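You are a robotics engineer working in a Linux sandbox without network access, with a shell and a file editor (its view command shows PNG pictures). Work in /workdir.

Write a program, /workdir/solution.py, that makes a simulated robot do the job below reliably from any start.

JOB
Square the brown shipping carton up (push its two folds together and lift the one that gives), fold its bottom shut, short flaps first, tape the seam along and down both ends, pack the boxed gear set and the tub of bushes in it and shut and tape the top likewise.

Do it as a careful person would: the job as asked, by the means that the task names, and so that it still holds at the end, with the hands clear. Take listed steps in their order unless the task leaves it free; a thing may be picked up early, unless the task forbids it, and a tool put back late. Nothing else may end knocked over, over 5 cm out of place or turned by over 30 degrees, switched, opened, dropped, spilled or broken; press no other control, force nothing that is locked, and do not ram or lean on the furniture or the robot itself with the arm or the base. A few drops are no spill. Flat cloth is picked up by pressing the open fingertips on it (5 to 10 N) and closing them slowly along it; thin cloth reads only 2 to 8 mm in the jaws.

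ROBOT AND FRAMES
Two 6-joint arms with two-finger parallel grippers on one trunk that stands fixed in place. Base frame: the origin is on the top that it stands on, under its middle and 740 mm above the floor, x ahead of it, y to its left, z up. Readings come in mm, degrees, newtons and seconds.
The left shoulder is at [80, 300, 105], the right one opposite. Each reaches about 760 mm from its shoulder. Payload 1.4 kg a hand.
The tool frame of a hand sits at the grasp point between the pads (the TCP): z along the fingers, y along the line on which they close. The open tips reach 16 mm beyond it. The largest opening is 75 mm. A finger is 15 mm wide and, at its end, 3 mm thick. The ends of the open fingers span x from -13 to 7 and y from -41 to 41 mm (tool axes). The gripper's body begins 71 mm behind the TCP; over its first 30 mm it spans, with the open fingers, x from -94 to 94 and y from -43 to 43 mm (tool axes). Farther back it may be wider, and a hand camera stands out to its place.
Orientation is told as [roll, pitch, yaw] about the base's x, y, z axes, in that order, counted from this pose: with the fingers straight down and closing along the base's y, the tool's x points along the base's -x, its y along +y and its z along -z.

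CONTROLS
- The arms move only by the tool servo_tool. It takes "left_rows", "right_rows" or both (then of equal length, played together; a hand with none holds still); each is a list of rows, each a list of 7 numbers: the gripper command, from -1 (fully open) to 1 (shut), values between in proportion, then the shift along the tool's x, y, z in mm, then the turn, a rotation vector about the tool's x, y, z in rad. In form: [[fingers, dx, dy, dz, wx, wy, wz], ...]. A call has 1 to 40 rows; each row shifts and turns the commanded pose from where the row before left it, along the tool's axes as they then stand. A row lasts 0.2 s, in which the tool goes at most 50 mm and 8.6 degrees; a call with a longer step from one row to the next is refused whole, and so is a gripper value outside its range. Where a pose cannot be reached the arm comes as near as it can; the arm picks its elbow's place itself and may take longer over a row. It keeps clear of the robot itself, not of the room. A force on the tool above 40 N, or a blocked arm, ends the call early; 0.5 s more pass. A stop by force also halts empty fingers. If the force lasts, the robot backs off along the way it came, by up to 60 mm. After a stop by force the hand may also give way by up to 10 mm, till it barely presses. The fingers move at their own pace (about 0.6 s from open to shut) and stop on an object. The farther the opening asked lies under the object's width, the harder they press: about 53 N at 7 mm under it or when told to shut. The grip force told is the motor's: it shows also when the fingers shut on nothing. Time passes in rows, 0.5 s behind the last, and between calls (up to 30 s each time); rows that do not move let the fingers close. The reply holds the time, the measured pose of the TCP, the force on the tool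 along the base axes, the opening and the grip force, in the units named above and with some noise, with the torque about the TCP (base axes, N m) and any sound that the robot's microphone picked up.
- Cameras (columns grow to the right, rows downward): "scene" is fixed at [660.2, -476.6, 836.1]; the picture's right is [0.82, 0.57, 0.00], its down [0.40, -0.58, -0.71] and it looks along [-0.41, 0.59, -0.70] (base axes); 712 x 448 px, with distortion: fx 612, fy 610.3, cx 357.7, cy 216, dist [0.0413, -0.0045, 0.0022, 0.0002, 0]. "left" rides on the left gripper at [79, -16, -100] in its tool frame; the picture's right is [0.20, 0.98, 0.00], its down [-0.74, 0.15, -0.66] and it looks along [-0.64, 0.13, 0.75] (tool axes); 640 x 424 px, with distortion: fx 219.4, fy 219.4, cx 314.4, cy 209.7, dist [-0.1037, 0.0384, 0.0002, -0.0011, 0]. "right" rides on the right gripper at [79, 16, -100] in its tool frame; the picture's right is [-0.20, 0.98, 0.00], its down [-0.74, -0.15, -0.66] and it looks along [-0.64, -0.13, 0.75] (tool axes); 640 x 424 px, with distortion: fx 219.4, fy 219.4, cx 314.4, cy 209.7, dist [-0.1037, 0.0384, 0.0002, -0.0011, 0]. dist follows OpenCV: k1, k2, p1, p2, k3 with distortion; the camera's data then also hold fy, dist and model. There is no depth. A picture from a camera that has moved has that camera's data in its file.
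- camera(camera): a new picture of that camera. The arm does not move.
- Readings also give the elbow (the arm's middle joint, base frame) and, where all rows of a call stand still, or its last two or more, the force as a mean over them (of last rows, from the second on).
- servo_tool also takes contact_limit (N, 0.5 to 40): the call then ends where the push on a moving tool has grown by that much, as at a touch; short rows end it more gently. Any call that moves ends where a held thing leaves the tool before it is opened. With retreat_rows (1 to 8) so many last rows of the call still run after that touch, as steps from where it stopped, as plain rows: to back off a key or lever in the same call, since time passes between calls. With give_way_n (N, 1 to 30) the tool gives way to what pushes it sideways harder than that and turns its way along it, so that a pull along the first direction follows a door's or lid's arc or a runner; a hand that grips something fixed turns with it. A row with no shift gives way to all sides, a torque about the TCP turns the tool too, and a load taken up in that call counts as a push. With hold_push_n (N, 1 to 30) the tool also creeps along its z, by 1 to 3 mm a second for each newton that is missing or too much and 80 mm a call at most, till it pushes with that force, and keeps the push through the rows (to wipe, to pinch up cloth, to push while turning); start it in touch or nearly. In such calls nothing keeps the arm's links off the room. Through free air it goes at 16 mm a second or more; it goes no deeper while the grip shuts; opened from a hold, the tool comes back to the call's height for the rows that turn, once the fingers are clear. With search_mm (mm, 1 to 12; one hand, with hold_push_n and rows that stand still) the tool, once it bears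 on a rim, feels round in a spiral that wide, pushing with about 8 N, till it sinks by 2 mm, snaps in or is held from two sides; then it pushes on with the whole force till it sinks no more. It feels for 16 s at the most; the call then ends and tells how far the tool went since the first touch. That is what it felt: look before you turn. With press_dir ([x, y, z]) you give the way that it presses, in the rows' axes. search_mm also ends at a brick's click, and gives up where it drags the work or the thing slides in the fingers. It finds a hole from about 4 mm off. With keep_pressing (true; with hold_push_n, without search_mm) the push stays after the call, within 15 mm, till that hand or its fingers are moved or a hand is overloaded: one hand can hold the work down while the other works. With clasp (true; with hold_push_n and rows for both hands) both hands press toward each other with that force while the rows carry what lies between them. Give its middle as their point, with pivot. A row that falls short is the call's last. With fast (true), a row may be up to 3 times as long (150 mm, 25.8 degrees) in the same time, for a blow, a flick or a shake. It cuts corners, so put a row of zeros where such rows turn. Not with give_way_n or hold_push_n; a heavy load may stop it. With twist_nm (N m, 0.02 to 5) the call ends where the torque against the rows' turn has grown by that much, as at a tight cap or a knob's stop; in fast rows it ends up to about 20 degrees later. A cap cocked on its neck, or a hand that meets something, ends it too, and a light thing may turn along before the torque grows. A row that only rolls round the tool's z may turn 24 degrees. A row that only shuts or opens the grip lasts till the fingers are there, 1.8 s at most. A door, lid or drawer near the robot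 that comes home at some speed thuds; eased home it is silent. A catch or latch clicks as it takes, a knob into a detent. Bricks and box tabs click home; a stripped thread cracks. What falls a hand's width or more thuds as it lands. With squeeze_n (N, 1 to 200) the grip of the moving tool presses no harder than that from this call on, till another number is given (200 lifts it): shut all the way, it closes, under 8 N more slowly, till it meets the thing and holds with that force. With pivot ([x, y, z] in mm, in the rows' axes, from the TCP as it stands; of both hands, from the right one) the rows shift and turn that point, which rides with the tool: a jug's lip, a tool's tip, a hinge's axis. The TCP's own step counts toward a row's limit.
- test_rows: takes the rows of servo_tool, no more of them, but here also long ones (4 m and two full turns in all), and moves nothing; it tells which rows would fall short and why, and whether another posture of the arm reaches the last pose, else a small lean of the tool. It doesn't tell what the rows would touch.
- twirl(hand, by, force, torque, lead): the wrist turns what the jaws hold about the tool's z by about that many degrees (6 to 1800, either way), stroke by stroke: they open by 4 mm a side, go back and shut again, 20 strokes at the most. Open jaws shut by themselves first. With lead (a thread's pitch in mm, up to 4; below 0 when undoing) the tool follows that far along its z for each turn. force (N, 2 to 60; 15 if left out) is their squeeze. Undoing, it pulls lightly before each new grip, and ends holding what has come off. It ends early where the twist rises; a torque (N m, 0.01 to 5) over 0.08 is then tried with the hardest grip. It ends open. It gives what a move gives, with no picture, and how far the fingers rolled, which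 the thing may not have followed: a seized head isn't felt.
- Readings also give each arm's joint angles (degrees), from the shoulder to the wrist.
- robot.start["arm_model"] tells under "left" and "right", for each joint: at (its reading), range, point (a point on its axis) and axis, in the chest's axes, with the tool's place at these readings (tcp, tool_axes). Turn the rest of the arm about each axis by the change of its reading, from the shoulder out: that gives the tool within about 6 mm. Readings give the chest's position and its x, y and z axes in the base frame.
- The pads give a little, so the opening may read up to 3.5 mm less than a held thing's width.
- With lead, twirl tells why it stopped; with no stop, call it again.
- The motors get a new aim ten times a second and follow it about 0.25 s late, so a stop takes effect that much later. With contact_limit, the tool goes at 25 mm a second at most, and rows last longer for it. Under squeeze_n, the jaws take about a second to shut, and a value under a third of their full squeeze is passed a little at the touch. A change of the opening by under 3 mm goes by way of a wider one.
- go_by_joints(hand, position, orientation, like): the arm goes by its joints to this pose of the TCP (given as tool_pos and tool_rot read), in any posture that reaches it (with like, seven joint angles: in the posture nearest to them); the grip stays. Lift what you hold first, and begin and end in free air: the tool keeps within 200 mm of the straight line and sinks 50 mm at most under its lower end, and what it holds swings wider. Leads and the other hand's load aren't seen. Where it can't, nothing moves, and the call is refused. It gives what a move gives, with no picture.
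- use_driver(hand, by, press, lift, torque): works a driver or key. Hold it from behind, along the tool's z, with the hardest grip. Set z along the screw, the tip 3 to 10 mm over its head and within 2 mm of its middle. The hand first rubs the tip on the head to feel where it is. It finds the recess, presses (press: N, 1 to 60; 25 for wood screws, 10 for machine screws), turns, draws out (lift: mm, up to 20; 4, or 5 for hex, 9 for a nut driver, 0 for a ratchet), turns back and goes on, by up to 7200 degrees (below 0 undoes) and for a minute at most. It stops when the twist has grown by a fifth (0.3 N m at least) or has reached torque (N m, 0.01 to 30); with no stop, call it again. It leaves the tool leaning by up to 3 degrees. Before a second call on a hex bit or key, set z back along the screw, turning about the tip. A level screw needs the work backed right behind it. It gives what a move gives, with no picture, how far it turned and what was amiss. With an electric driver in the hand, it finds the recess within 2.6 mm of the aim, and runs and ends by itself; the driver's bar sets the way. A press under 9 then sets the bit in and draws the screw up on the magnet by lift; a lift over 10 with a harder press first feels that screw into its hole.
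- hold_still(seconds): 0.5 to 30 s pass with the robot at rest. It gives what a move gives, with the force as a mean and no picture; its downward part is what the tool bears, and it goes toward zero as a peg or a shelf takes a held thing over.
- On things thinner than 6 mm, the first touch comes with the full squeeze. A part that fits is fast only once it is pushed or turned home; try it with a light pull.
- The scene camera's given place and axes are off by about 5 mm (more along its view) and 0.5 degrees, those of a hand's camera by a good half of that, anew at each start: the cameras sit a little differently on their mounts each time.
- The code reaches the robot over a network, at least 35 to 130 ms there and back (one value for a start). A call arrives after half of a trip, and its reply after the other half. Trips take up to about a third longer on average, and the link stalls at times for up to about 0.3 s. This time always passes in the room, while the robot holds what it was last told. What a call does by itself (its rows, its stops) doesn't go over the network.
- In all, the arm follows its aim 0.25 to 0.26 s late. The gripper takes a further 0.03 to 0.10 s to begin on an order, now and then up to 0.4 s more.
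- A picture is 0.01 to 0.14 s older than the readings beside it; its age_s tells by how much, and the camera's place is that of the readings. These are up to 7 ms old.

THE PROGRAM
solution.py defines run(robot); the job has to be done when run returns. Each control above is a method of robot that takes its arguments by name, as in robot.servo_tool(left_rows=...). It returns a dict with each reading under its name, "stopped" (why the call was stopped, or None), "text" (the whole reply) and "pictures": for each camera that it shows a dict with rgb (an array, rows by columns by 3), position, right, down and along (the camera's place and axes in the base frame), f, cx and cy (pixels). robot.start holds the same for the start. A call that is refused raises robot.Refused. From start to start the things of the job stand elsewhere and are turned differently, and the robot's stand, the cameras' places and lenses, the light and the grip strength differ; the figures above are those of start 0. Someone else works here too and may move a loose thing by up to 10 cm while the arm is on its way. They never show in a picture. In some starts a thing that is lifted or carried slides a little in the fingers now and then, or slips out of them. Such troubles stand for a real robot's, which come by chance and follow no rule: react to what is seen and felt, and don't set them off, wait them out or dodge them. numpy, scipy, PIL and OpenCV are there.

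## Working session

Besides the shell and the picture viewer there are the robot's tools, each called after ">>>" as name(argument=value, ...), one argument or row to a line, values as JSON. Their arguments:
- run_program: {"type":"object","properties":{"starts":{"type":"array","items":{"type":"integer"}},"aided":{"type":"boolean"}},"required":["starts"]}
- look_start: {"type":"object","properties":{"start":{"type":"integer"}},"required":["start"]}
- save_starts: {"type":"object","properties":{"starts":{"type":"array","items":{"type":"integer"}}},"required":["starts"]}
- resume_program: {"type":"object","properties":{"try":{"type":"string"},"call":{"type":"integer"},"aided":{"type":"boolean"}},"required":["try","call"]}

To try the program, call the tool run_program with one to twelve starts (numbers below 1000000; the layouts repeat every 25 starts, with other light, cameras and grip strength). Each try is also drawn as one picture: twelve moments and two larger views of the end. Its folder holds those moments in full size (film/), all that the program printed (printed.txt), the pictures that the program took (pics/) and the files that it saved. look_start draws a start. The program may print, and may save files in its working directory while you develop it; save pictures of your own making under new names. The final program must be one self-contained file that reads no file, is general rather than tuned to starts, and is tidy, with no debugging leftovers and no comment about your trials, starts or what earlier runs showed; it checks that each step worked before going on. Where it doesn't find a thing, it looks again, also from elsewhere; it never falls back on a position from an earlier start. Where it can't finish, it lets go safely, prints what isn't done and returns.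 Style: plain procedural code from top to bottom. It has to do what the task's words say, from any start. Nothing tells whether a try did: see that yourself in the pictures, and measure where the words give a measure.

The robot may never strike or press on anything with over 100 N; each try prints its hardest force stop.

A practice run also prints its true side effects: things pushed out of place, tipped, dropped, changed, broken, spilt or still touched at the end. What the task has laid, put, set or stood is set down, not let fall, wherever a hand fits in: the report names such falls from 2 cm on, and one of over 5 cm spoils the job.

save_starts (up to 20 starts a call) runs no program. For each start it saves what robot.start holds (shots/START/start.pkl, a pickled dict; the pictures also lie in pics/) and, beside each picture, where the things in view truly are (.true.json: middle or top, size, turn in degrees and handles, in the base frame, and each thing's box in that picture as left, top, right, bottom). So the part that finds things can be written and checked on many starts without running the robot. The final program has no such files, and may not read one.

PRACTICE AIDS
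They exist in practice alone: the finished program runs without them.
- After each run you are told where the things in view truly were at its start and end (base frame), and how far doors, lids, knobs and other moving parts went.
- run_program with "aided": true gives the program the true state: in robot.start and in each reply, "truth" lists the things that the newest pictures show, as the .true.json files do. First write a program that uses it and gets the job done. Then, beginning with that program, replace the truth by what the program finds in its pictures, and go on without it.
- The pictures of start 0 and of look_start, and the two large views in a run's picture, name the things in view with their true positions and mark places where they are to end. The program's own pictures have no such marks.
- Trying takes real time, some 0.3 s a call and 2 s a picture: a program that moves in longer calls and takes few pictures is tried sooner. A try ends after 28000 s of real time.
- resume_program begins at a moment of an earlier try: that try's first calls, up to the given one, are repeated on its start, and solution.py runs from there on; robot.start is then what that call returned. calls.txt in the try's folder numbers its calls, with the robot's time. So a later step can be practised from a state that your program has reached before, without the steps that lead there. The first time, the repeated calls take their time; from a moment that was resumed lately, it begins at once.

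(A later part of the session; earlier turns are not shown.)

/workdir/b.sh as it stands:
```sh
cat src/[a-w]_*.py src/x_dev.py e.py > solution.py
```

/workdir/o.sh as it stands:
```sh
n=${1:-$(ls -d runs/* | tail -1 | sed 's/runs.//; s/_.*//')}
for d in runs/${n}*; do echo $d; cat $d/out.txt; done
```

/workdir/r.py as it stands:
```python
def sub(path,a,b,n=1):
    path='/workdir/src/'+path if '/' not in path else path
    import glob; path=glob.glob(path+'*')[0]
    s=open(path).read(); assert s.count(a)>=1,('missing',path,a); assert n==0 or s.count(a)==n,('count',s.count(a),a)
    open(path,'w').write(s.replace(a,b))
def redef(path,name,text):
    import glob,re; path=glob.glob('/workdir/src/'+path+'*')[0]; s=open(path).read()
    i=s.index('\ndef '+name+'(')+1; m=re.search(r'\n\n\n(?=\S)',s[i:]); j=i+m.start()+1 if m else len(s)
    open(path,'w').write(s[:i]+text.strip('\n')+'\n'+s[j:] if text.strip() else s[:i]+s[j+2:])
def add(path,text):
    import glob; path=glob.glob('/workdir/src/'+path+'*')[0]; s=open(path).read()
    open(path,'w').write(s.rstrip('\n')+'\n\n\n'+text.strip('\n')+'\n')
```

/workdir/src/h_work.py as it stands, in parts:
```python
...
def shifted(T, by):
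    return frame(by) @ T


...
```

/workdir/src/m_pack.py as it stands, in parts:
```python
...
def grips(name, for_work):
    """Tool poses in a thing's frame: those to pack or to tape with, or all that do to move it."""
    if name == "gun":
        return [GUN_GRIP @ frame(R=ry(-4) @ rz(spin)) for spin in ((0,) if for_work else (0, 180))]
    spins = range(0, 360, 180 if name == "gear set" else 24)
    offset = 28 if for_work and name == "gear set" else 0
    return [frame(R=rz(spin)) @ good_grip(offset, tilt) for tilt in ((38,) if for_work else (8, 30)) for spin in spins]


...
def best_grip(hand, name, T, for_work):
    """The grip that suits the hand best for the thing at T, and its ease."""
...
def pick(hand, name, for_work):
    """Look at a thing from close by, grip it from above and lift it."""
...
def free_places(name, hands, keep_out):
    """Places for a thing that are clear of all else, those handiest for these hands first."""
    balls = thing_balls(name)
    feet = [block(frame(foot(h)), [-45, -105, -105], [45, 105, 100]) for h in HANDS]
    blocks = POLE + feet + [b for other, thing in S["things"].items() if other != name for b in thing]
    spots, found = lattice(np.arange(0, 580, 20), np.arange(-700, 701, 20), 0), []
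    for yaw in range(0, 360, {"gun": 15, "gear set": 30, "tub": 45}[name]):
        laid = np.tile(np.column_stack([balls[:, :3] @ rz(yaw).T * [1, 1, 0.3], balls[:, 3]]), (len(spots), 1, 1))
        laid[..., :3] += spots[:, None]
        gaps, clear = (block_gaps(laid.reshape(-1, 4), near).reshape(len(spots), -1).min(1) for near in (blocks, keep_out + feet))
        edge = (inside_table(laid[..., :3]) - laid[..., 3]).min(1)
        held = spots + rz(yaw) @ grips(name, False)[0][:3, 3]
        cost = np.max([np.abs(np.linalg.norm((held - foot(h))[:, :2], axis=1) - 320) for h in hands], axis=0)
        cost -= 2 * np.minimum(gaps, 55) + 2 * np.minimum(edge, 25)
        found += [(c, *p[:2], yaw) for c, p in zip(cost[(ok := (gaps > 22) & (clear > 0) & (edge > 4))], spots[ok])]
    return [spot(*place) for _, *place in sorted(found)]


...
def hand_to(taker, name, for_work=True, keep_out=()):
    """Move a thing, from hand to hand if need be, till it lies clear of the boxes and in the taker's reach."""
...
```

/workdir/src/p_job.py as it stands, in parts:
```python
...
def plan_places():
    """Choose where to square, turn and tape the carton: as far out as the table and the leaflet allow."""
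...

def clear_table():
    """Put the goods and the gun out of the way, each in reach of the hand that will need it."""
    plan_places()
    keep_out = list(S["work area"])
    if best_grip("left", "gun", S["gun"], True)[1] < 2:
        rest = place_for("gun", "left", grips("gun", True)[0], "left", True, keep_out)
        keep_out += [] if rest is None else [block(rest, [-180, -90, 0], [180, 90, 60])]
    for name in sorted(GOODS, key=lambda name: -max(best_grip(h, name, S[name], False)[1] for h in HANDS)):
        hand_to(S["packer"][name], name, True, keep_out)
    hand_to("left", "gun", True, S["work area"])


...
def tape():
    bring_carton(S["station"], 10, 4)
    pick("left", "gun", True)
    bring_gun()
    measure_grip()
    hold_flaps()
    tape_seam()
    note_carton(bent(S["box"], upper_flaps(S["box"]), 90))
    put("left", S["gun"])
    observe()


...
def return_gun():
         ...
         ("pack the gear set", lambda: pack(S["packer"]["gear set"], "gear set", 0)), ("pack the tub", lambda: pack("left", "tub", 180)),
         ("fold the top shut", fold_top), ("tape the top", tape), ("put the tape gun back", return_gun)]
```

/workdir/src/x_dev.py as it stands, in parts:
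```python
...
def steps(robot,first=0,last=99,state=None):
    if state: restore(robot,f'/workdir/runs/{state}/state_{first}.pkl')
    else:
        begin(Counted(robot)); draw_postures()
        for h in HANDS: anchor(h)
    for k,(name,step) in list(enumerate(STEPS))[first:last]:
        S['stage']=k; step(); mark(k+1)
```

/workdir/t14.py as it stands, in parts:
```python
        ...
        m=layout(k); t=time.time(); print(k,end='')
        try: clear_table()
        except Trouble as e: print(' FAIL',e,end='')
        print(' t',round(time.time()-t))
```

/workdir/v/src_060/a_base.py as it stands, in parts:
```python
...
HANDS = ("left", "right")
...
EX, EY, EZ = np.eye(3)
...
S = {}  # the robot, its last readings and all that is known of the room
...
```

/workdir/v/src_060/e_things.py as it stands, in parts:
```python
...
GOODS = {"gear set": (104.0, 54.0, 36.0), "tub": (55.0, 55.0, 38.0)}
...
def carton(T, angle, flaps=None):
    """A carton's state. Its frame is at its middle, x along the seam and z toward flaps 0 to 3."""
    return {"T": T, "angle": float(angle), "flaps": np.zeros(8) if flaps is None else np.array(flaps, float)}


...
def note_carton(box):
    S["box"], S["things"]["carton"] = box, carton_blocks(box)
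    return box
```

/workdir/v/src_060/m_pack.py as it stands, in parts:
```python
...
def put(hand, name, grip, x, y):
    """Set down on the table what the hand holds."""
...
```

```bash
cd /workdir && python3 - <<'E'
from r import *
sub('m_','''        found += [(c, *p[:2], yaw) for c, p in zip(cost[(ok := (gaps > 22) & (clear > 0) & (edge > 4))], spots[ok])]''','''        found += [(cost[k], *spots[k, :2], yaw) for k in np.flatnonzero((gaps > 22) & (clear > 0) & (edge > 4))]''')
E
export OMP_NUM_THREADS=1; (python3 t14.py 'range(0,25,2)' > v/o1.txt 2>&1 &  python3 t14.py 'range(1,25,2)' > v/o2.txt 2>&1; wait); sort -n v/o1.txt v/o2.txt | tr -s ' ' | cut -c1-260
```

```text
0 | [250. 90.] 235 | tub left [ 20. 620.] 90 ease 27 | gear set right [ 340. -260.] 90 ease 27 t 1
1 | [250. 90.] 235 | gear set right [ 340. -260.] 90 ease 26 | tub left [340. 460.] 90 ease 27 t 1
2 | [250. 90.] 235 | gear set right [ 340. -260.] 90 ease 28 | tub left [340. 460.] 45 ease 27 t 1
3 | [250. 90.] 235 | tub left [320. 480.] 45 ease 26 | gear set right [ 340. -260.] 90 ease 27 t 1
4 | [250. 90.] 235 | tub left [ 0. 120.] -135 ease 27 | gear set left [180. 360.] -90 ease 17 | gun right [220. 100.] 0 ease 27 FAIL there is no free place for the gun t 9
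5 | [250. 90.] 210 | tub left [420. 200.] 0 ease 27 | gear set right [180. 80.] 150 ease 17 FAIL there is no free place for the gear set t 3
6 | [250. 90.] 205 | tub left [400. 200.] 0 ease 27 FAIL there is no free place for the gear set t 2
7 | [250. 90.] 235 | gear set right [ 340. -260.] 90 ease 26 | tub left [320. 480.] 0 ease 27 t 1
8 | [250. 90.] 235 | gear set right [ 340. -260.] 90 ease 28 | tub left [ 40. 620.] 90 ease 27 t 1
9 | [250. 90.] 235 | tub left [320. 480.] 0 ease 27 | gear set right [ 340. -260.] 90 ease 27 t 1
10 | [250. 90.] 235 | gear set right [ 340. -260.] 90 ease 27 | tub left [340. 460.] 90 ease 27 t 1
11 | [250. 90.] 235 | tub left [320. 480.] 180 ease 25 | gear set right [ 340. -260.] 90 ease 27 t 1
12 | [250. 90.] 235 | gear set right [320. 0.] 90 ease 27 | gear set left [540. 220.] 180 ease 27 | tub left [ 0. 120.] 180 ease 27 | gun right [220. 80.] 0 ease 6 FAIL there is no free place for the gun t 9
13 | [250. 90.] 235 | tub left [320. 480.] 0 ease 27 | gear set right [ 340. -260.] 90 ease 27 t 1
14 | [250. 90.] 235 | gear set right [ 300. -260.] 90 ease 27 | tub left [ 0. 620.] 180 ease 20 t 1
15 | [250. 90.] 235 | tub left [440. 200.] 0 ease 27 | gear set left [ 20. 120.] 180 ease 0 | gun right [220. 80.] 135 ease 27 | gun left [320. 340.] 180 ease 28 t 7
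16 | [250. 90.] 235 | tub left [340. 460.] 90 ease 27 | gear set right [ 340. -260.] 90 ease 27 t 1
17 | [220.6 117. ] 220 | gear set right [ 240. -260.] 90 ease 27 t 0
18 | [250. 90.] 235 | gear set right [ 340. -260.] 90 ease 28 | tub left [320. 480.] 180 ease 27 t 0
19 | [250. 90.] 235 | tub left [320. 480.] 0 ease 27 | gear set right [ 340. -260.] 90 ease 26 t 1
20 | [250. 90.] 235 | tub left [320. 480.] 0 ease 27 | gear set right [ 340. -260.] 90 ease 28 t 1
21 | [250. 90.] 235 | gear set right [ 280. -340.] 180 ease 28 t 0
22 | [201. 135.] 205 | gear set left [ 20. 500.] 0 ease 5 FAIL there is no free place for the gun t 6
23 | [250. 90.] 215 | gear set left [440. 200.] 150 ease 27 | tub right [440. 60.] -135 ease 21 | gun right [180. 120.] 0 ease 27 FAIL there is no free place for the gun t 9
24 | [250. 90.] 210 FAIL there is no free place for the gear set t 2
```

```bash
cd /workdir && python3 - <<'E'
from r import *
redef('p_','clear_table','''
def clear_table():
    """Put the goods out of the way, each in reach of the hand that will pack it."""
    plan_places()
    for name in sorted(GOODS, key=lambda name: max(best_grip(h, name, S[name], False)[1] for h in HANDS) < 8):
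        hand_to(S["packer"][name], name, True, S["work area"])
''')
sub('p_','''    pick("left", "gun", True)
''','''    hand_to("left", "gun")
    pick("left", "gun", True)
''')
sub('p_','''    put("left", S["gun"])
''','''    put("left", S["gun"])
    return_gun()
''')
sub('p_',', ("put the tape gun back", return_gun)]',']')
s=open('t14.py').read()
s=s.replace("try: clear_table()","""try:
            clear_table()
            note_carton(carton(shifted(S['station'],123*EZ),90,[90,90,45,45,0,0,0,0])); hand_to('left','gun'); print(' L',round(best_grip('left','gun',S['gun'],True)[1]),end='')""")
open('t14.py','w').write(s)
E
export OMP_NUM_THREADS=1; (python3 t14.py '(4,5,6,12)' > v/o1.txt 2>&1 &  python3 t14.py '(15,22,23,24,17)' > v/o2.txt 2>&1; wait); sort -n v/o1.txt v/o2.txt | tr -s ' ' | cut -c1-260
```

```text
4 | [250. 90.] 235 | gear set left [380. 300.] 180 ease 17 | tub left [260. 380.] 0 ease 27 | gun right [ 180. -120.] -15 ease 27 L 8 t 3
5 | [250. 90.] 210 | gear set right [260. 40.] -30 ease 17 | gear set left [380. 300.] 0 ease 28 | tub left [420. 180.] 0 ease 27 | gun right [ 180. -120.] -15 ease 27 L 8 t 3
6 | [250. 90.] 205 | gear set left [380. 300.] 150 ease 19 | tub left [420. 180.] 135 ease 27 | gun right [ 180. -120.] -15 ease 27 L 8 t 3
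12 | [250. 90.] 235 | gear set right [320. 0.] 90 ease 27 | gear set left [380. 300.] 180 ease 27 | tub left [440. 200.] 45 ease 27 | gun right [ 180. -120.] -15 ease 6 L 8 t 4
15 | [250. 90.] 235 | gear set left [380. 300.] 180 ease 0 | tub left [440. 180.] 0 ease 27 | gun right [ 180. -120.] -15 ease 27 L 8 t 2
17 | [220.6 117. ] 220 | gear set right [ 240. -260.] 90 ease 27 L 27 t 0
22 | [201. 135.] 205 | gear set left [340. 460.] 120 ease 5 | gun right [ 180. -120.] -15 ease 28 L 8 t 2
23 | [250. 90.] 215 | gear set left [380. 300.] 150 ease 27 | tub right [440. 60.] -135 ease 21 | gun right [ 180. -120.] -15 ease 27 L 8 t 3
24 | [250. 90.] 210 | gear set left [380. 300.] 0 ease 27 | tub left [260. 380.] 0 ease 27 | gun right [ 180. -120.] -15 ease 27 L 8 t 3
```

```bash
cd /workdir && python3 - <<'E'
from r import *
sub('m_','(8, 30))','(8, 30, 19, 42))')
sub('m_','''    spins = range(0, 360, 180 if name == "gear set" else 24)''','''    spins = range(0, 360, 180 if name == "gear set" else 30)''')
E
cat > e.py <<'E'
def trial(robot): steps(robot)
E
sh b.sh
```

```text
(no output)
```

>>> run_program(
  starts=[9,0,6,24],
  aided=true,
)

```text
start 9: the program ran to its end; ended at 229 s after 121 calls; force stops 0; side effects: none; picture: runs/061_start9/film.png
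truly, at the start (base frame, mm): brown shipping carton middle [215.0, 140.0, 2.0], turned 90.0 degrees; boxed gear set middle [346.0, -104.0, 18.0], turned 88.0 degrees; brown shipping carton inside top [257.0, 140.0, 79.0], turned 90.0 degrees; tub of bushes middle [132.0, -51.0, 19.0], turned 80.0 degrees; brown shipping carton back bottom flap middle [301.0, 290.0, 11.0], turned to 0.0 degrees (shut 90.0, open 0.0); blue plug middle [325.0, -444.0, 7.0], turned -90.0 degrees; brown shipping carton back wall middle [215.0, 290.0, 11.0], turned to 178.0 degrees (shut 90.0, open 0.0); brown shipping carton front bottom flap middle [301.0, 140.0, 2.0], turned to 0.0 degrees (shut 90.0, open 0.0); brown shipping carton left bottom flap middle [297.0, 110.0, 8.0], turned to 0.0 degrees (shut 90.0, open 0.0); blue plug middle [325.0, -496.0, 7.0], turned -90.0 degrees; brown shipping carton left wall middle [215.0, 110.0, 8.0], turned to 2.0 degrees (shut 90.0, open 0.0); brown shipping carton back top flap middle [129.0, 290.0, 11.0], turned to 0.0 degrees (shut 90.0, open 0.0); blue motor lead middle [201.0, -470.0, 3.0]; brown shipping carton front top flap middle [129.0, 140.0, 2.0], turned to 0.0 degrees (shut 90.0, open 0.0); brown shipping carton left top flap middle [133.0, 110.0, 8.0], turned to 0.0 degrees (shut 90.0, open 0.0); red tape gun middle [186.0, 541.0, 29.0], turned -170.0 degrees
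truly, at the end (base frame, mm): brown shipping carton middle [234.0, 3.0, 2.0], turned 94.0 degrees; boxed gear set middle [342.0, -263.0, 18.0], turned 91.0 degrees; brown shipping carton inside top [276.0, 6.0, 79.0], turned 94.0 degrees; tub of bushes middle [315.0, 474.0, 19.0], turned -99.0 degrees; brown shipping carton left wall middle [236.0, -27.0, 8.0], turned to 2.0 degrees (shut 90.0, open 0.0); brown shipping carton left bottom flap middle [318.0, -21.0, 8.0], turned to 0.0 degrees (shut 90.0, open 0.0); brown shipping carton left top flap middle [154.0, -32.0, 8.0], turned to 0.0 degrees (shut 90.0, open 0.0); brown shipping carton back wall middle [224.0, 153.0, 11.0], turned to 178.0 degrees (shut 90.0, open 0.0); brown shipping carton front bottom flap middle [320.0, 9.0, 2.0], turned to 0.1 degrees (shut 90.0, open 0.0); brown shipping carton front top flap middle [148.0, -3.0, 2.0], turned to 0.1 degrees (shut 90.0, open 0.0); brown shipping carton back bottom flap middle [310.0, 158.0, 11.0], turned to 0.0 degrees (shut 90.0, open 0.0); brown shipping carton back top flap middle [138.0, 147.0, 11.0], turned to 0.0 degrees (shut 90.0, open 0.0); red tape gun middle [186.0, 541.0, 29.0], turned -170.0 degrees; blue plug middle [325.0, -444.0, 7.0], turned -90.0 degrees; blue motor lead middle [201.0, -470.0, 3.0]; blue plug middle [325.0, -496.0, 7.0], turned -90.0 degrees
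truly, parts that move: brown shipping carton back bottom flap turns from 90 (shut) to 0 (open) degrees: 0 at the start, 0 to 0 on the way, 0 at the end; brown shipping carton back wall turns from 90 (shut) to 0 (open) degrees: 178 at the start, 178 to 178 on the way, 178 at the end; brown shipping carton front bottom flap turns from 90 (shut) to 0 (open) degrees: 0 at the start, 0 to 0.1 on the way, 0.1 at the end; brown shipping carton left bottom flap turns from 90 (shut) to 0 (open) degrees: 0 at the start, 0 to 0 on the way, 0 at the end; brown shipping carton left wall turns from 90 (shut) to 0 (open) degrees: 2 at the start, 2 to 2 on the way, 2 at the end; brown shipping carton back top flap turns from 90 (shut) to 0 (open) degrees: 0 at the start, 0 to 0 on the way, 0 at the end; brown shipping carton front top flap turns from 90 (shut) to 0 (open) degrees: 0 at the start, 0 to 0.1 on the way, 0.1 at the end; brown shipping carton left top flap turns from 90 (shut) to 0 (open) degrees: 0 at the start, 0 to 0 on the way, 0 at the end

start 0: the program ran to its end; ended at 439 s after 222 calls; force stops 0; side effects: none; picture: runs/061_start0/film.png
truly, at the start (base frame, mm): brown shipping carton middle [159.0, 55.0, 2.0], turned 87.0 degrees; boxed gear set middle [335.0, -72.0, 18.0], turned 81.0 degrees; brown shipping carton inside top [202.0, 53.0, 79.0], turned 87.0 degrees; brown shipping carton back bottom flap middle [253.0, 201.0, 11.0], turned to 0.0 degrees (shut 90.0, open 0.0); blue plug middle [325.0, -444.0, 7.0], turned -90.0 degrees; blue plug middle [325.0, -496.0, 7.0], turned -90.0 degrees; brown shipping carton back wall middle [166.0, 205.0, 11.0], turned to 178.0 degrees (shut 90.0, open 0.0); blue motor lead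 middle [201.0, -470.0, 3.0]; brown shipping carton front bottom flap middle [246.0, 51.0, 2.0], turned to 0.0 degrees (shut 90.0, open 0.0); brown shipping carton left bottom flap middle [240.0, 21.0, 8.0], turned to 0.0 degrees (shut 90.0, open 0.0); brown shipping carton back top flap middle [80.0, 209.0, 11.0], turned to 0.0 degrees (shut 90.0, open 0.0); red tape gun middle [125.0, 496.0, 29.0], turned -158.0 degrees; brown shipping carton left wall middle [158.0, 25.0, 8.0], turned to 2.0 degrees (shut 90.0, open 0.0); brown shipping carton front top flap middle [73.0, 59.0, 2.0], turned to 0.0 degrees (shut 90.0, open 0.0); brown shipping carton left top flap middle [76.0, 29.0, 8.0], turned to 0.0 degrees (shut 90.0, open 0.0)
truly, at the end (base frame, mm): brown shipping carton middle [296.0, 15.0, 124.0], turned 49.0 degrees; boxed gear set middle [334.0, -265.0, 18.0], turned 90.0 degrees; brown shipping carton inside top [238.0, 65.0, 166.0], turned 49.0 degrees; tub of bushes middle [347.0, 453.0, 19.0], turned 96.0 degrees; brown shipping carton left bottom flap middle [191.0, 4.0, 206.0], turned to 1.1 degrees (shut 90.0, open 0.0); brown shipping carton right bottom flap middle [332.0, 163.0, 206.0], turned to -0.0 degrees (shut 90.0, open 0.0); brown shipping carton front bottom flap middle [296.0, 15.0, 210.0], turned to 0.3 degrees (shut 90.0, open 0.0); brown shipping carton back bottom flap middle [227.0, 152.0, 210.0], turned to 0.0 degrees (shut 90.0, open 0.0); brown shipping carton left wall middle [191.0, 3.0, 124.0], turned to 67.0 degrees (shut 90.0, open 0.0); brown shipping carton right wall middle [332.0, 164.0, 124.0], turned to 67.0 degrees (shut 90.0, open 0.0); brown shipping carton back wall middle [227.0, 152.0, 124.0], turned to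 113.0 degrees (shut 90.0, open 0.0); brown shipping carton left top flap middle [191.0, 3.0, 42.0], turned to -0.0 degrees (shut 90.0, open 0.0); brown shipping carton right top flap middle [332.0, 163.0, 42.0], turned to -0.0 degrees (shut 90.0, open 0.0); brown shipping carton front top flap middle [295.0, 15.0, 38.0], turned to 0.9 degrees (shut 90.0, open 0.0); brown shipping carton back top flap middle [227.0, 152.0, 38.0], turned to 0.0 degrees (shut 90.0, open 0.0)
truly, parts that move: brown shipping carton back bottom flap turns from 90 (shut) to 0 (open) degrees: 0 at the start, 0 to 0 on the way, 0 at the end; brown shipping carton back wall turns from 90 (shut) to 0 (open) degrees: 178 at the start, 45 to 178 on the way, 113 at the end; brown shipping carton front bottom flap turns from 90 (shut) to 0 (open) degrees: 0 at the start, 0 to 0.3 on the way, 0.3 at the end; brown shipping carton left bottom flap turns from 90 (shut) to 0 (open) degrees: 0 at the start, 0 to 1.1 on the way, 1.1 at the end; brown shipping carton back top flap turns from 90 (shut) to 0 (open) degrees: 0 at the start, -0.9 to 0 on the way, 0 at the end; brown shipping carton left wall turns from 90 (shut) to 0 (open) degrees: 2 at the start, 2 to 135 on the way, 67 at the end; brown shipping carton front top flap turns from 90 (shut) to 0 (open) degrees: 0 at the start, 0 to 1.5 on the way, 0.9 at the end; brown shipping carton left top flap turns from 90 (shut) to 0 (open) degrees: 0 at the start, 0 to 0 on the way, -0 at the end

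start 6: the program ran to its end; ended at 213 s after 115 calls; force stops 0; side effects: none; picture: runs/061_start6/film.png
truly, at the start (base frame, mm): boxed gear set middle [175.0, 201.0, 18.0], turned -137.0 degrees; brown shipping carton inside top [95.0, -91.0, 79.0], turned -101.0 degrees; tub of bushes middle [144.0, 93.0, 19.0], turned 86.0 degrees; brown shipping carton back top flap middle [191.0, -264.0, 11.0], turned to 0.0 degrees (shut 90.0, open 0.0); red tape gun middle [224.0, -470.0, 29.0], turned 11.0 degrees; brown shipping carton front top flap middle [221.0, -117.0, 2.0], turned to 0.0 degrees (shut 90.0, open 0.0); brown shipping carton back wall middle [107.0, -247.0, 11.0], turned to 178.0 degrees (shut 90.0, open 0.0); carton leaflet middle [464.0, -108.0, 133.0], turned -100.0 degrees; brown shipping carton left top flap middle [223.0, -86.0, 8.0], turned to 0.0 degrees (shut 90.0, open 0.0); brown shipping carton left wall middle [142.0, -70.0, 8.0], turned to 2.0 degrees (shut 90.0, open 0.0); brown shipping carton right bottom flap middle [20.0, -260.0, 4.0], turned to -0.0 degrees (shut 90.0, open 0.0); brown shipping carton back bottom flap middle [22.0, -230.0, 11.0], turned to 0.0 degrees (shut 90.0, open 0.0); brown shipping carton front bottom flap middle [51.0, -83.0, 2.0], turned to 0.0 degrees (shut 90.0, open 0.0); blue motor lead middle [149.0, 520.0, 3.0]; brown shipping carton left bottom flap middle [61.0, -54.0, 8.0], turned to 0.0 degrees (shut 90.0, open 0.0); blue plug middle [25.0, 494.0, 7.0], turned 90.0 degrees
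truly, at the end (base frame, mm): brown shipping carton middle [201.0, -3.0, 2.0], turned -92.0 degrees; boxed gear set middle [377.0, 291.0, 18.0], turned 179.0 degrees; brown shipping carton inside top [159.0, -2.0, 79.0], turned -92.0 degrees; tub of bushes middle [360.0, 393.0, 19.0], turned 85.0 degrees; brown shipping carton right wall middle [194.0, -183.0, 4.0], turned to 2.0 degrees (shut 90.0, open 0.0); brown shipping carton back wall middle [195.0, -153.0, 11.0], turned to 178.0 degrees (shut 90.0, open 0.0); brown shipping carton right bottom flap middle [111.0, -180.0, 4.0], turned to -0.0 degrees (shut 90.0, open 0.0); brown shipping carton back top flap middle [281.0, -157.0, 11.0], turned to 0.0 degrees (shut 90.0, open 0.0); brown shipping carton back bottom flap middle [109.0, -150.0, 11.0], turned to 0.0 degrees (shut 90.0, open 0.0); brown shipping carton left top flap middle [285.0, 24.0, 8.0], turned to 0.0 degrees (shut 90.0, open 0.0); brown shipping carton left wall middle [202.0, 27.0, 8.0], turned to 2.0 degrees (shut 90.0, open 0.0); red tape gun middle [224.0, -470.0, 29.0], turned 11.0 degrees; brown shipping carton front top flap middle [287.0, -7.0, 2.0], turned to 0.1 degrees (shut 90.0, open 0.0); brown shipping carton left bottom flap middle [120.0, 30.0, 8.0], turned to 0.0 degrees (shut 90.0, open 0.0); brown shipping carton front bottom flap middle [115.0, 0.0, 2.0], turned to 0.1 degrees (shut 90.0, open 0.0); carton leaflet middle [464.0, -108.0, 133.0], turned -100.0 degrees
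truly, parts that move: brown shipping carton back top flap turns from 90 (shut) to 0 (open) degrees: 0 at the start, 0 to 0 on the way, 0 at the end; brown shipping carton front top flap turns from 90 (shut) to 0 (open) degrees: 0 at the start, 0 to 0.1 on the way, 0.1 at the end; brown shipping carton back wall turns from 90 (shut) to 0 (open) degrees: 178 at the start, 178 to 178 on the way, 178 at the end; brown shipping carton left top flap turns from 90 (shut) to 0 (open) degrees: 0 at the start, 0 to 0 on the way, 0 at the end; brown shipping carton left wall turns from 90 (shut) to 0 (open) degrees: 2 at the start, 2 to 2 on the way, 2 at the end; brown shipping carton right bottom flap turns from 90 (shut) to 0 (open) degrees: -0 at the start, -0 to -0 on the way, -0 at the end; brown shipping carton back bottom flap turns from 90 (shut) to 0 (open) degrees: 0 at the start, 0 to 0 on the way, 0 at the end; brown shipping carton front bottom flap turns from 90 (shut) to 0 (open) degrees: 0 at the start, 0 to 0.1 on the way, 0.1 at the end

start 24: the program ran to its end; ended at 223 s after 118 calls; force stops 0; side effects: none; picture: runs/061_start24/film.png
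truly, at the start (base frame, mm): brown shipping carton middle [140.0, -125.0, 2.0], turned -104.0 degrees; boxed gear set middle [116.0, 143.0, 18.0], turned -33.0 degrees; brown shipping carton inside top [100.0, -115.0, 79.0], turned -104.0 degrees; tub of bushes middle [226.0, 135.0, 19.0], turned 21.0 degrees; brown shipping carton back top flap middle [187.0, -292.0, 11.0], turned to 0.0 degrees (shut 90.0, open 0.0); brown shipping carton front top flap middle [224.0, -147.0, 2.0], turned to 0.0 degrees (shut 90.0, open 0.0); brown shipping carton left top flap middle [228.0, -117.0, 8.0], turned to 0.0 degrees (shut 90.0, open 0.0); brown shipping carton back wall middle [103.0, -270.0, 11.0], turned to 178.0 degrees (shut 90.0, open 0.0); red tape gun middle [180.0, -513.0, 29.0], turned 28.0 degrees; carton leaflet middle [482.0, -78.0, 133.0], turned -102.0 degrees; brown shipping carton left wall middle [148.0, -96.0, 8.0], turned to 2.0 degrees (shut 90.0, open 0.0); brown shipping carton back bottom flap middle [20.0, -249.0, 11.0], turned to 0.0 degrees (shut 90.0, open 0.0); brown shipping carton front bottom flap middle [57.0, -104.0, 2.0], turned to 0.0 degrees (shut 90.0, open 0.0); brown shipping carton left bottom flap middle [68.0, -76.0, 8.0], turned to 0.0 degrees (shut 90.0, open 0.0); blue motor lead middle [149.0, 520.0, 3.0]
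truly, at the end (base frame, mm): brown shipping carton middle [209.0, -5.0, 2.0], turned -94.0 degrees; boxed gear set middle [382.0, 295.0, 18.0], turned -32.0 degrees; brown shipping carton inside top [167.0, -1.0, 79.0], turned -94.0 degrees; tub of bushes middle [467.0, 368.0, 19.0], turned 156.0 degrees; brown shipping carton right wall middle [195.0, -184.0, 4.0], turned to 2.0 degrees (shut 90.0, open 0.0); brown shipping carton back wall middle [197.0, -154.0, 11.0], turned to 178.0 degrees (shut 90.0, open 0.0); brown shipping carton right bottom flap middle [113.0, -178.0, 4.0], turned to 0.0 degrees (shut 90.0, open 0.0); brown shipping carton back top flap middle [283.0, -161.0, 11.0], turned to 0.0 degrees (shut 90.0, open 0.0); brown shipping carton back bottom flap middle [111.0, -148.0, 11.0], turned to 0.0 degrees (shut 90.0, open 0.0); brown shipping carton left top flap middle [293.0, 19.0, 8.0], turned to 0.0 degrees (shut 90.0, open 0.0); brown shipping carton left wall middle [211.0, 25.0, 8.0], turned to 2.0 degrees (shut 90.0, open 0.0); brown shipping carton front top flap middle [295.0, -11.0, 2.0], turned to 0.1 degrees (shut 90.0, open 0.0); brown shipping carton left bottom flap middle [129.0, 32.0, 8.0], turned to 0.0 degrees (shut 90.0, open 0.0); red tape gun middle [180.0, -513.0, 29.0], turned 28.0 degrees; brown shipping carton front bottom flap middle [122.0, 2.0, 2.0], turned to 0.1 degrees (shut 90.0, open 0.0); carton leaflet middle [482.0, -78.0, 133.0], turned -102.0 degrees
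truly, parts that move: brown shipping carton back top flap turns from 90 (shut) to 0 (open) degrees: 0 at the start, 0 to 0 on the way, 0 at the end; brown shipping carton front top flap turns from 90 (shut) to 0 (open) degrees: 0 at the start, 0 to 0.1 on the way, 0.1 at the end; brown shipping carton left top flap turns from 90 (shut) to 0 (open) degrees: 0 at the start, 0 to 0 on the way, 0 at the end; brown shipping carton back wall turns from 90 (shut) to 0 (open) degrees: 178 at the start, 178 to 178 on the way, 178 at the end; brown shipping carton left wall turns from 90 (shut) to 0 (open) degrees: 2 at the start, 2 to 2 on the way, 2 at the end; brown shipping carton back bottom flap turns from 90 (shut) to 0 (open) degrees: 0 at the start, 0 to 0 on the way, 0 at the end; brown shipping carton front bottom flap turns from 90 (shut) to 0 (open) degrees: 0 at the start, 0 to 0.1 on the way, 0.1 at the end; brown shipping carton left bottom flap turns from 90 (shut) to 0 (open) degrees: 0 at the start, 0 to 0 on the way, 0 at the end
```

```bash
cd /workdir; sh o.sh | grep -v -E "^cal|easiest" | tr -s ' ' | cut -c1-170 | head -150
```

```text
runs/061_start0
find gear set [335.1 -66.7] 81 [-1.7 -0.3 -2.5] 0.78 0.85
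find tub [ 188.2 -130. ] 0 [-1.8 0. 0. ] 0.73 0.63
find gun [113.9 498.5] -157 [-0.4 -3.7 -0.8] 0.77 0.91
table [ 54.5 214.2] [346. 596.5] leaflet [-177.5 259.2] 89 0.65
MARK 1 call 53 t 98.7
places [250. 90.] 235
move gear set right [ 340. -260.] 90
find gear set [337. -68.3] 82 [ 3.7 -1.4 0.5] 0.77 0.93
move tub left [340. 460.] 45
find tub [ 189.7 -129.6] 0 [ 1.6 -4.6 0. ] 0.41 0.56
MARK 2 call 87 t 168.3
 V 0.93 [162. 132. 7.] yaw 88 a 2 [-0. 0. 0. 0. -0. -0. 0. -0.] | err [-1. 2. 0.] 0.5 0.0 [0 0 0 0 0 0 0 0]
 98 192.8 l aim [235. 32. 11.] d [-7.9 10.2 0.8] push [ 2.3 -2.6 -5.5] 75.1 
 V 0.98 [225. 82. 7.] yaw 90 a 2 [ 0. -0. 0. 0. -0. -0. 0. 0.] | err [-1. 3. 0.] 0.6 -0.0 [0 0 0 0 0 0 0 0]
 112 212.9 l aim [235. 72. 11.] d [-8.6 11.4 0.8] push [ 2.2 -3.2 -6.6] 75.0 
 V 0.98 [225. 82. 7.] yaw 90 a 2 [-0. 0. -0. 0. -0. 0. 0. 0.] | err [-2. 3. 0.] 0.6 -0.0 [0 0 0 0 0 0 0 0]
 124 231.4 l aim [235. 72. 11.] d [-7.8 12. 0.8] push [ 2.2 -3.1 -6.6] 75.0 
 V 0.98 [226. 82. 7.] yaw 90 a 2 [-0. -0. 0. 0. -0. -0. 0. 0.] | err [-1. 3. 0.] 0.6 -0.0 [0 0 0 0 0 0 0 0]
squeeze 19 3 52 3.0
squeeze 20 3 42 22.5
 146 277.6 l aim [227. 71. 136.] d [ 0.4 -17.9 -4.2] push [ 1.3 -0.8 -0.1] 0.0 
 T [224. -35. 75.] rpy [90. 0. 88.] a 114.5 [ 0. -0. 0. 0. -0. -0. 0. -0.]
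 T [226. 29. 71.] rpy [90. 0. 88.] a 64.1 [ 0. -0. 0. 0. -0. -0. 0. -0.]
 152 289.7 l aim [227. 61. 145.] d [-1.5 0.6 -3. ] push [ 0.8 -0.2 -2.5] 36.4 
 T [225. -22. 78.] rpy [90. 0. 87.] a 104.9 [ 0. -0. 0. 0. -0. -0. 0. -0.]
 T [225. -22. 76.] rpy [90. 0. 87.] a 104.5 [ 0. -0. 0. 0. -0. -0. 0. -0.]
 156 313.2 l aim [226. -1. 99.] d [-2.9 7.1 2.4] push [ 0.4 -2.4 -7.5] 36.0 
 T [224. -56. 57.] rpy [90. -0. 88.] a 135.0 [ 0. -0. 0. 0. -0. -0. 0. -0.]
 157 316.6 l aim [227. 110. 147.] d [ 1. -4.7 -1.6] push [0.3 3.2 0.6] 36.3 
 T [225. -5. 79.] rpy [90. 0. 88.] a 91.9 [ 0. -0. 0. 0. -0. -0. 0. -0.]
 V 0.93 [224. -1. 79.] yaw 89 a 91 [ 0. -1. -1. 1. -1. 0. -0. 0.] | err [-1. 2. 0.] 0.4 1.3 [ 0 -1 -1 1 -1 0 0 0]
MARK 3 call 163 t 322.6
slack 0.4
 on [-18. -11. -0.] [17. -3. 1.]
 on [-17. -9. -1.] [16. -2. 0.]
 T [238. 80. 80.] rpy [90. -1. 88.] a 87.8 [ 0. -0. 0. 0. -0. -0. 0. -0.]
 V 0.88 [236. 85. 79.] yaw 90 a 89 [-0. -0. -2. 0. -1. 0. 0. 0.] | err [-2. 3. 0.] 0.4 0.8 [ 0 0 -2 0 -1 0 0 0]
slack 5.2
 on [ -0. -10. 0.] [ 7. -5. -9.]
 on [ 7. -11. -1.] [ 12. -5. -11.]
 T [234. 85. 124.] rpy [-0. -0. 81.] a 101.7 [ 1. -0. 0. 0. -0. -0. 2. -1.]
 V 0.14 [218. 143. 123.] yaw 106 a 89 [ -0. -28. 9. -3. -0. 0. -1. 0.] | err [-16. 59. -1.] 24.7 -11.0 [ -2 -28 9 -3 0 0 -3 1]
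 V 0.6 [235. 88. 123.] yaw 84 a 100 [ 1. 0. 7. 0. -0. 0. 2. -0.] | err [ 1. 4. -1.] 2.2 -0.2 [0 0 7 0 0 0 0 1]
slack 3.0
 on [ 0. -11. 15.] [14. -4. 18.]
 on [ 80. -10. 18.] [14. -6. 18.]
 T [266. 64. 131.] rpy [-2. 4. 14.] a 121.8 [ 1. -0. 0. 0. -0. -0. 1. -1.]
 V 0.85 [264. 67. 122.] yaw 18 a 99 [ 1. 1. -3. 1. 2. 0. 1. -0.] | err [-2. 5. -2.] 1.0 -1.2 [-1 1 -3 1 2 0 0 0]
slack 9.9
 on [ 7. -5. 14.] [-12. -5. 22.]
 on [-4. -5. 11.] [-31. -7. 27.]
 T [255. 81. 124.] rpy [-0. 0. 49.] a 54.8 [ 1. -0. 0. 0. -0. -0. 1. 0.]
 V 0.26 [282. 127. 121.] yaw 58 a 95 [ 4. 94. 89. 3. 2. 0. 0. -0.] | err [20. 44. -3.] 8.7 27.7 [ 3 94 89 3 2 0 -1 0]
 V 0.28 [240. 154. 121.] yaw 121 a 86 [-10. 91. -2. 102. 0. 0. 0. -1.] | err [-21. 71. -3.] 72.5 19.1 [-11 91 -2 102 0 0 -1 -1]
Traceback (most recent call last):
 File "solution.py", line 2134, in run
 try: trial(robot)
 File "solution.py", line 2201, in trial
 def trial(robot): steps(robot)
 File "solution.py", line 2200, in steps
 S['stage']=k; step(); mark(k+1)
 File "solution.py", line 2025, in fold_bottom
 bring_carton(S["station"], 14, 6)
 File "solution.py", line 2005, in bring_carton
 observe()
 File "solution.py", line 1247, in observe
 raise Trouble("the carton is not seen as it should be")
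<run_path>.Trouble: the carton is not seen as it should be


real 407
runs/061_start24
find gear set [112.8 142.3] 149 [ 3.1 -0.8 -1.4] 0.67 0.84
find tub [222.7 137.7] 0 [ 2.7 -2.3 0. ] 0.57 0.54
find gun [ 197.9 -508.7] 30 [ 3.1 -0.6 -5.9] 0.7 0.75
table [ 298.4 -158.3] [346.2 599.6] leaflet [485.4 -67.3] -101 0.82
MARK 1 call 53 t 99.3
places [250. 90.] 215
move gear set left [380. 300.] 150
find gear set [115.2 140.3] 148 [ 1.2 3. -0.6] 0.65 0.88
move tub left [460. 380.] 135
find tub [225.3 137.1] 0 [ 2.6 -0.6 -0. ] 0.75 0.69
MARK 2 call 86 t 168.7
 V 0.85 [ 128. -198. 7.] yaw -102 a 2 [ 0. -0. 0. -0. 0. 0. 0. 0.] | err [6. 0. 0.] 2.0 -0.0 [0 0 0 0 0 0 0 0]
 97 196.0 r aim [215. -32. 11.] d [-19.5 -8.5 2.5] push [ 3.2 2.8 -7.9] 74.7 
 V 0.87 [186. -84. 7.] yaw -100 a 2 [ 0. 0. -0. 0. 0. 0. -0. 0.] | err [4. 2. 0.] 1.1 -0.0 [0 0 0 0 0 0 0 0]
 109 212.0 r aim [215. -72. 11.] d [-10.1 -6.3 2.9] push [ 3. 1.6 -8.4] 75.0 
 V 0.81 [206. -77. 7.] yaw -93 a 2 [ 0. 0. 0. 0. -0. 0. -0. 0.] | err [3. 2. 0.] 1.7 -0.0 [0 0 0 0 0 0 0 0]
 ! 118 ["right hand out of reach, approached as far as the arm can: row 6 (row 6: the arm would meet the robot's body; short by 13.0 mm and 1.0 degrees)"]
Traceback (most recent call last):
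 File "solution.py", line 2134, in run
 try: trial(robot)
 File "solution.py", line 2201, in trial
 def trial(robot): steps(robot)
 File "solution.py", line 2200, in steps
 S['stage']=k; step(); mark(k+1)
 File "solution.py", line 1993, in square
 square_up()
 File "solution.py", line 1310, in square_up
 travel(lifter, lifting(at(fold, [385, 0, 35]), 15, 8))
 File "solution.py", line 569, in travel
 follow({hand: np.column_stack([np.interp(marks, rows, column) for column in fine.T])})
 File "solution.py", line 377, in follow
 send(told, **options)
 File "solution.py", line 361, in send
 raise Trouble("the robot stopped short (%s)" % (S["now"]["stopped"] or "out of reach"))
<run_path>.Trouble: the robot stopped short (out of reach)


real 247
runs/061_start6
find gear set [180.4 203.6] 43 [-4.3 2. 1.5] 0.63 0.64
find tub [152. 95.8] 0 [2. 0.8 0. ] 0.74 0.63
find gun [ 245.9 -465.1] 13 [ 0.8 -0.2 0.6] 0.83 0.75
table [ 296. -156.] [352. 596.] leaflet [ 474. -100.] -99 0.77
MARK 1 call 52 t 94.1
places [250. 90.] 215
move gear set left [380. 300.] 0
find gear set [180.9 204.9] 43 [ 1.2 0.5 -0.2] 0.74 0.71
move tub left [360. 400.] 0
find tub [150.8 96.6] 0 [-1.3 0.7 -0. ] 0.79 0.69
MARK 2 call 85 t 160.7
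 V 0.94 [ 133. -171. 7.] yaw -100 a 2 [ 0. -0. 0. 0. -0. -0. 0. 0.] | err [12. 2. 0.] 0.8 -0.0 [0 0 0 0 0 0 0 0]
 95 185.4 r aim [215. -32. 11.] d [-9.2 -9.3 -2.3] push [ 2.5 2.4 -5.7] 74.9 
 V 0.98 [198. -83. 7.] yaw -98 a 2 [ 0. 0. 0. 0. -0. -0. 0. 0.] | err [12. 4. 0.] 1.3 -0.0 [0 0 0 0 0 0 0 0]
 106 201.5 r aim [215. -72. 11.] d [-4.8 -4.4 -0.2] push [ 2.3 1.4 -5.8] 74.8 
 V 0.84 [210. -74. 7.] yaw -91 a 2 [ 0. 0. 0. 0. -0. -0. -0. -0.] | err [12. 4. 0.] 0.9 -0.0 [0 0 0 0 0 0 0 0]
 ! 115 ["right hand out of reach, approached as far as the arm can: row 6 (row 6: the arm would meet the robot's body; short by 5.0 mm and 1.0 degrees)"]
Traceback (most recent call last):
 File "solution.py", line 2134, in run
 try: trial(robot)
 File "solution.py", line 2201, in trial
 def trial(robot): steps(robot)
 File "solution.py", line 2200, in steps
 S['stage']=k; step(); mark(k+1)
 File "solution.py", line 1993, in square
 square_up()
 File "solution.py", line 1310, in square_up
 travel(lifter, lifting(at(fold, [385, 0, 35]), 15, 8))
 File "solution.py", line 569, in travel
 follow({hand: np.column_stack([np.interp(marks, rows, column) for column in fine.T])})
 File "solution.py", line 377, in follow
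 send(told, **options)
 File "solution.py", line 361, in send
 raise Trouble("the robot stopped short (%s)" % (S["now"]["stopped"] or "out of reach"))
<run_path>.Trouble: the robot stopped short (out of reach)


real 247
```

```bash
cd /workdir && ls && wc -l src/*.py && cat b.sh o.sh e.py r.py
```

```text
b.sh
e.py
lib.py
o.sh
p.py
pics
r.py
runs
shots
solution.py
src
start0
t1.py
t10.py
t11.py
t12.py
t13.py
t14.py
t2.py
t3.py
t4.py
t5.py
t6.py
t7.py
t8.py
t9.py
tools.py
v
  166 src/a_base.py
   78 src/b_see.py
  207 src/c_move.py
  172 src/d_plan.py
   74 src/e_things.py
  283 src/f_look.py
  267 src/g_find.py
  144 src/h_work.py
   85 src/i_turn.py
  128 src/j_fold.py
  137 src/k_tape.py
  209 src/m_pack.py
  133 src/p_job.py
  117 src/x_dev.py
 2200 total
cat src/[a-w]_*.py src/x_dev.py e.py > solution.py
n=${1:-$(ls -d runs/* | tail -1 | sed 's/runs.//; s/_.*//')}
for d in runs/${n}*; do echo $d; cat $d/out.txt; done
def trial(robot): steps(robot)
def sub(path,a,b,n=1):
    path='/workdir/src/'+path if '/' not in path else path
    import glob; path=glob.glob(path+'*')[0]
    s=open(path).read(); assert s.count(a)>=1,('missing',path,a); assert n==0 or s.count(a)==n,('count',s.count(a),a)
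    open(path,'w').write(s.replace(a,b))
def redef(path,name,text):
    import glob,re; path=glob.glob('/workdir/src/'+path+'*')[0]; s=open(path).read()
    i=s.index('\ndef '+name+'(')+1; m=re.search(r'\n\n\n(?=\S)',s[i:]); j=i+m.start()+1 if m else len(s)
    open(path,'w').write(s[:i]+text.strip('\n')+'\n'+s[j:] if text.strip() else s[:i]+s[j+2:])
def add(path,text):
    import glob; path=glob.glob('/workdir/src/'+path+'*')[0]; s=open(path).read()
    open(path,'w').write(s.rstrip('\n')+'\n\n\n'+text.strip('\n')+'\n')
```

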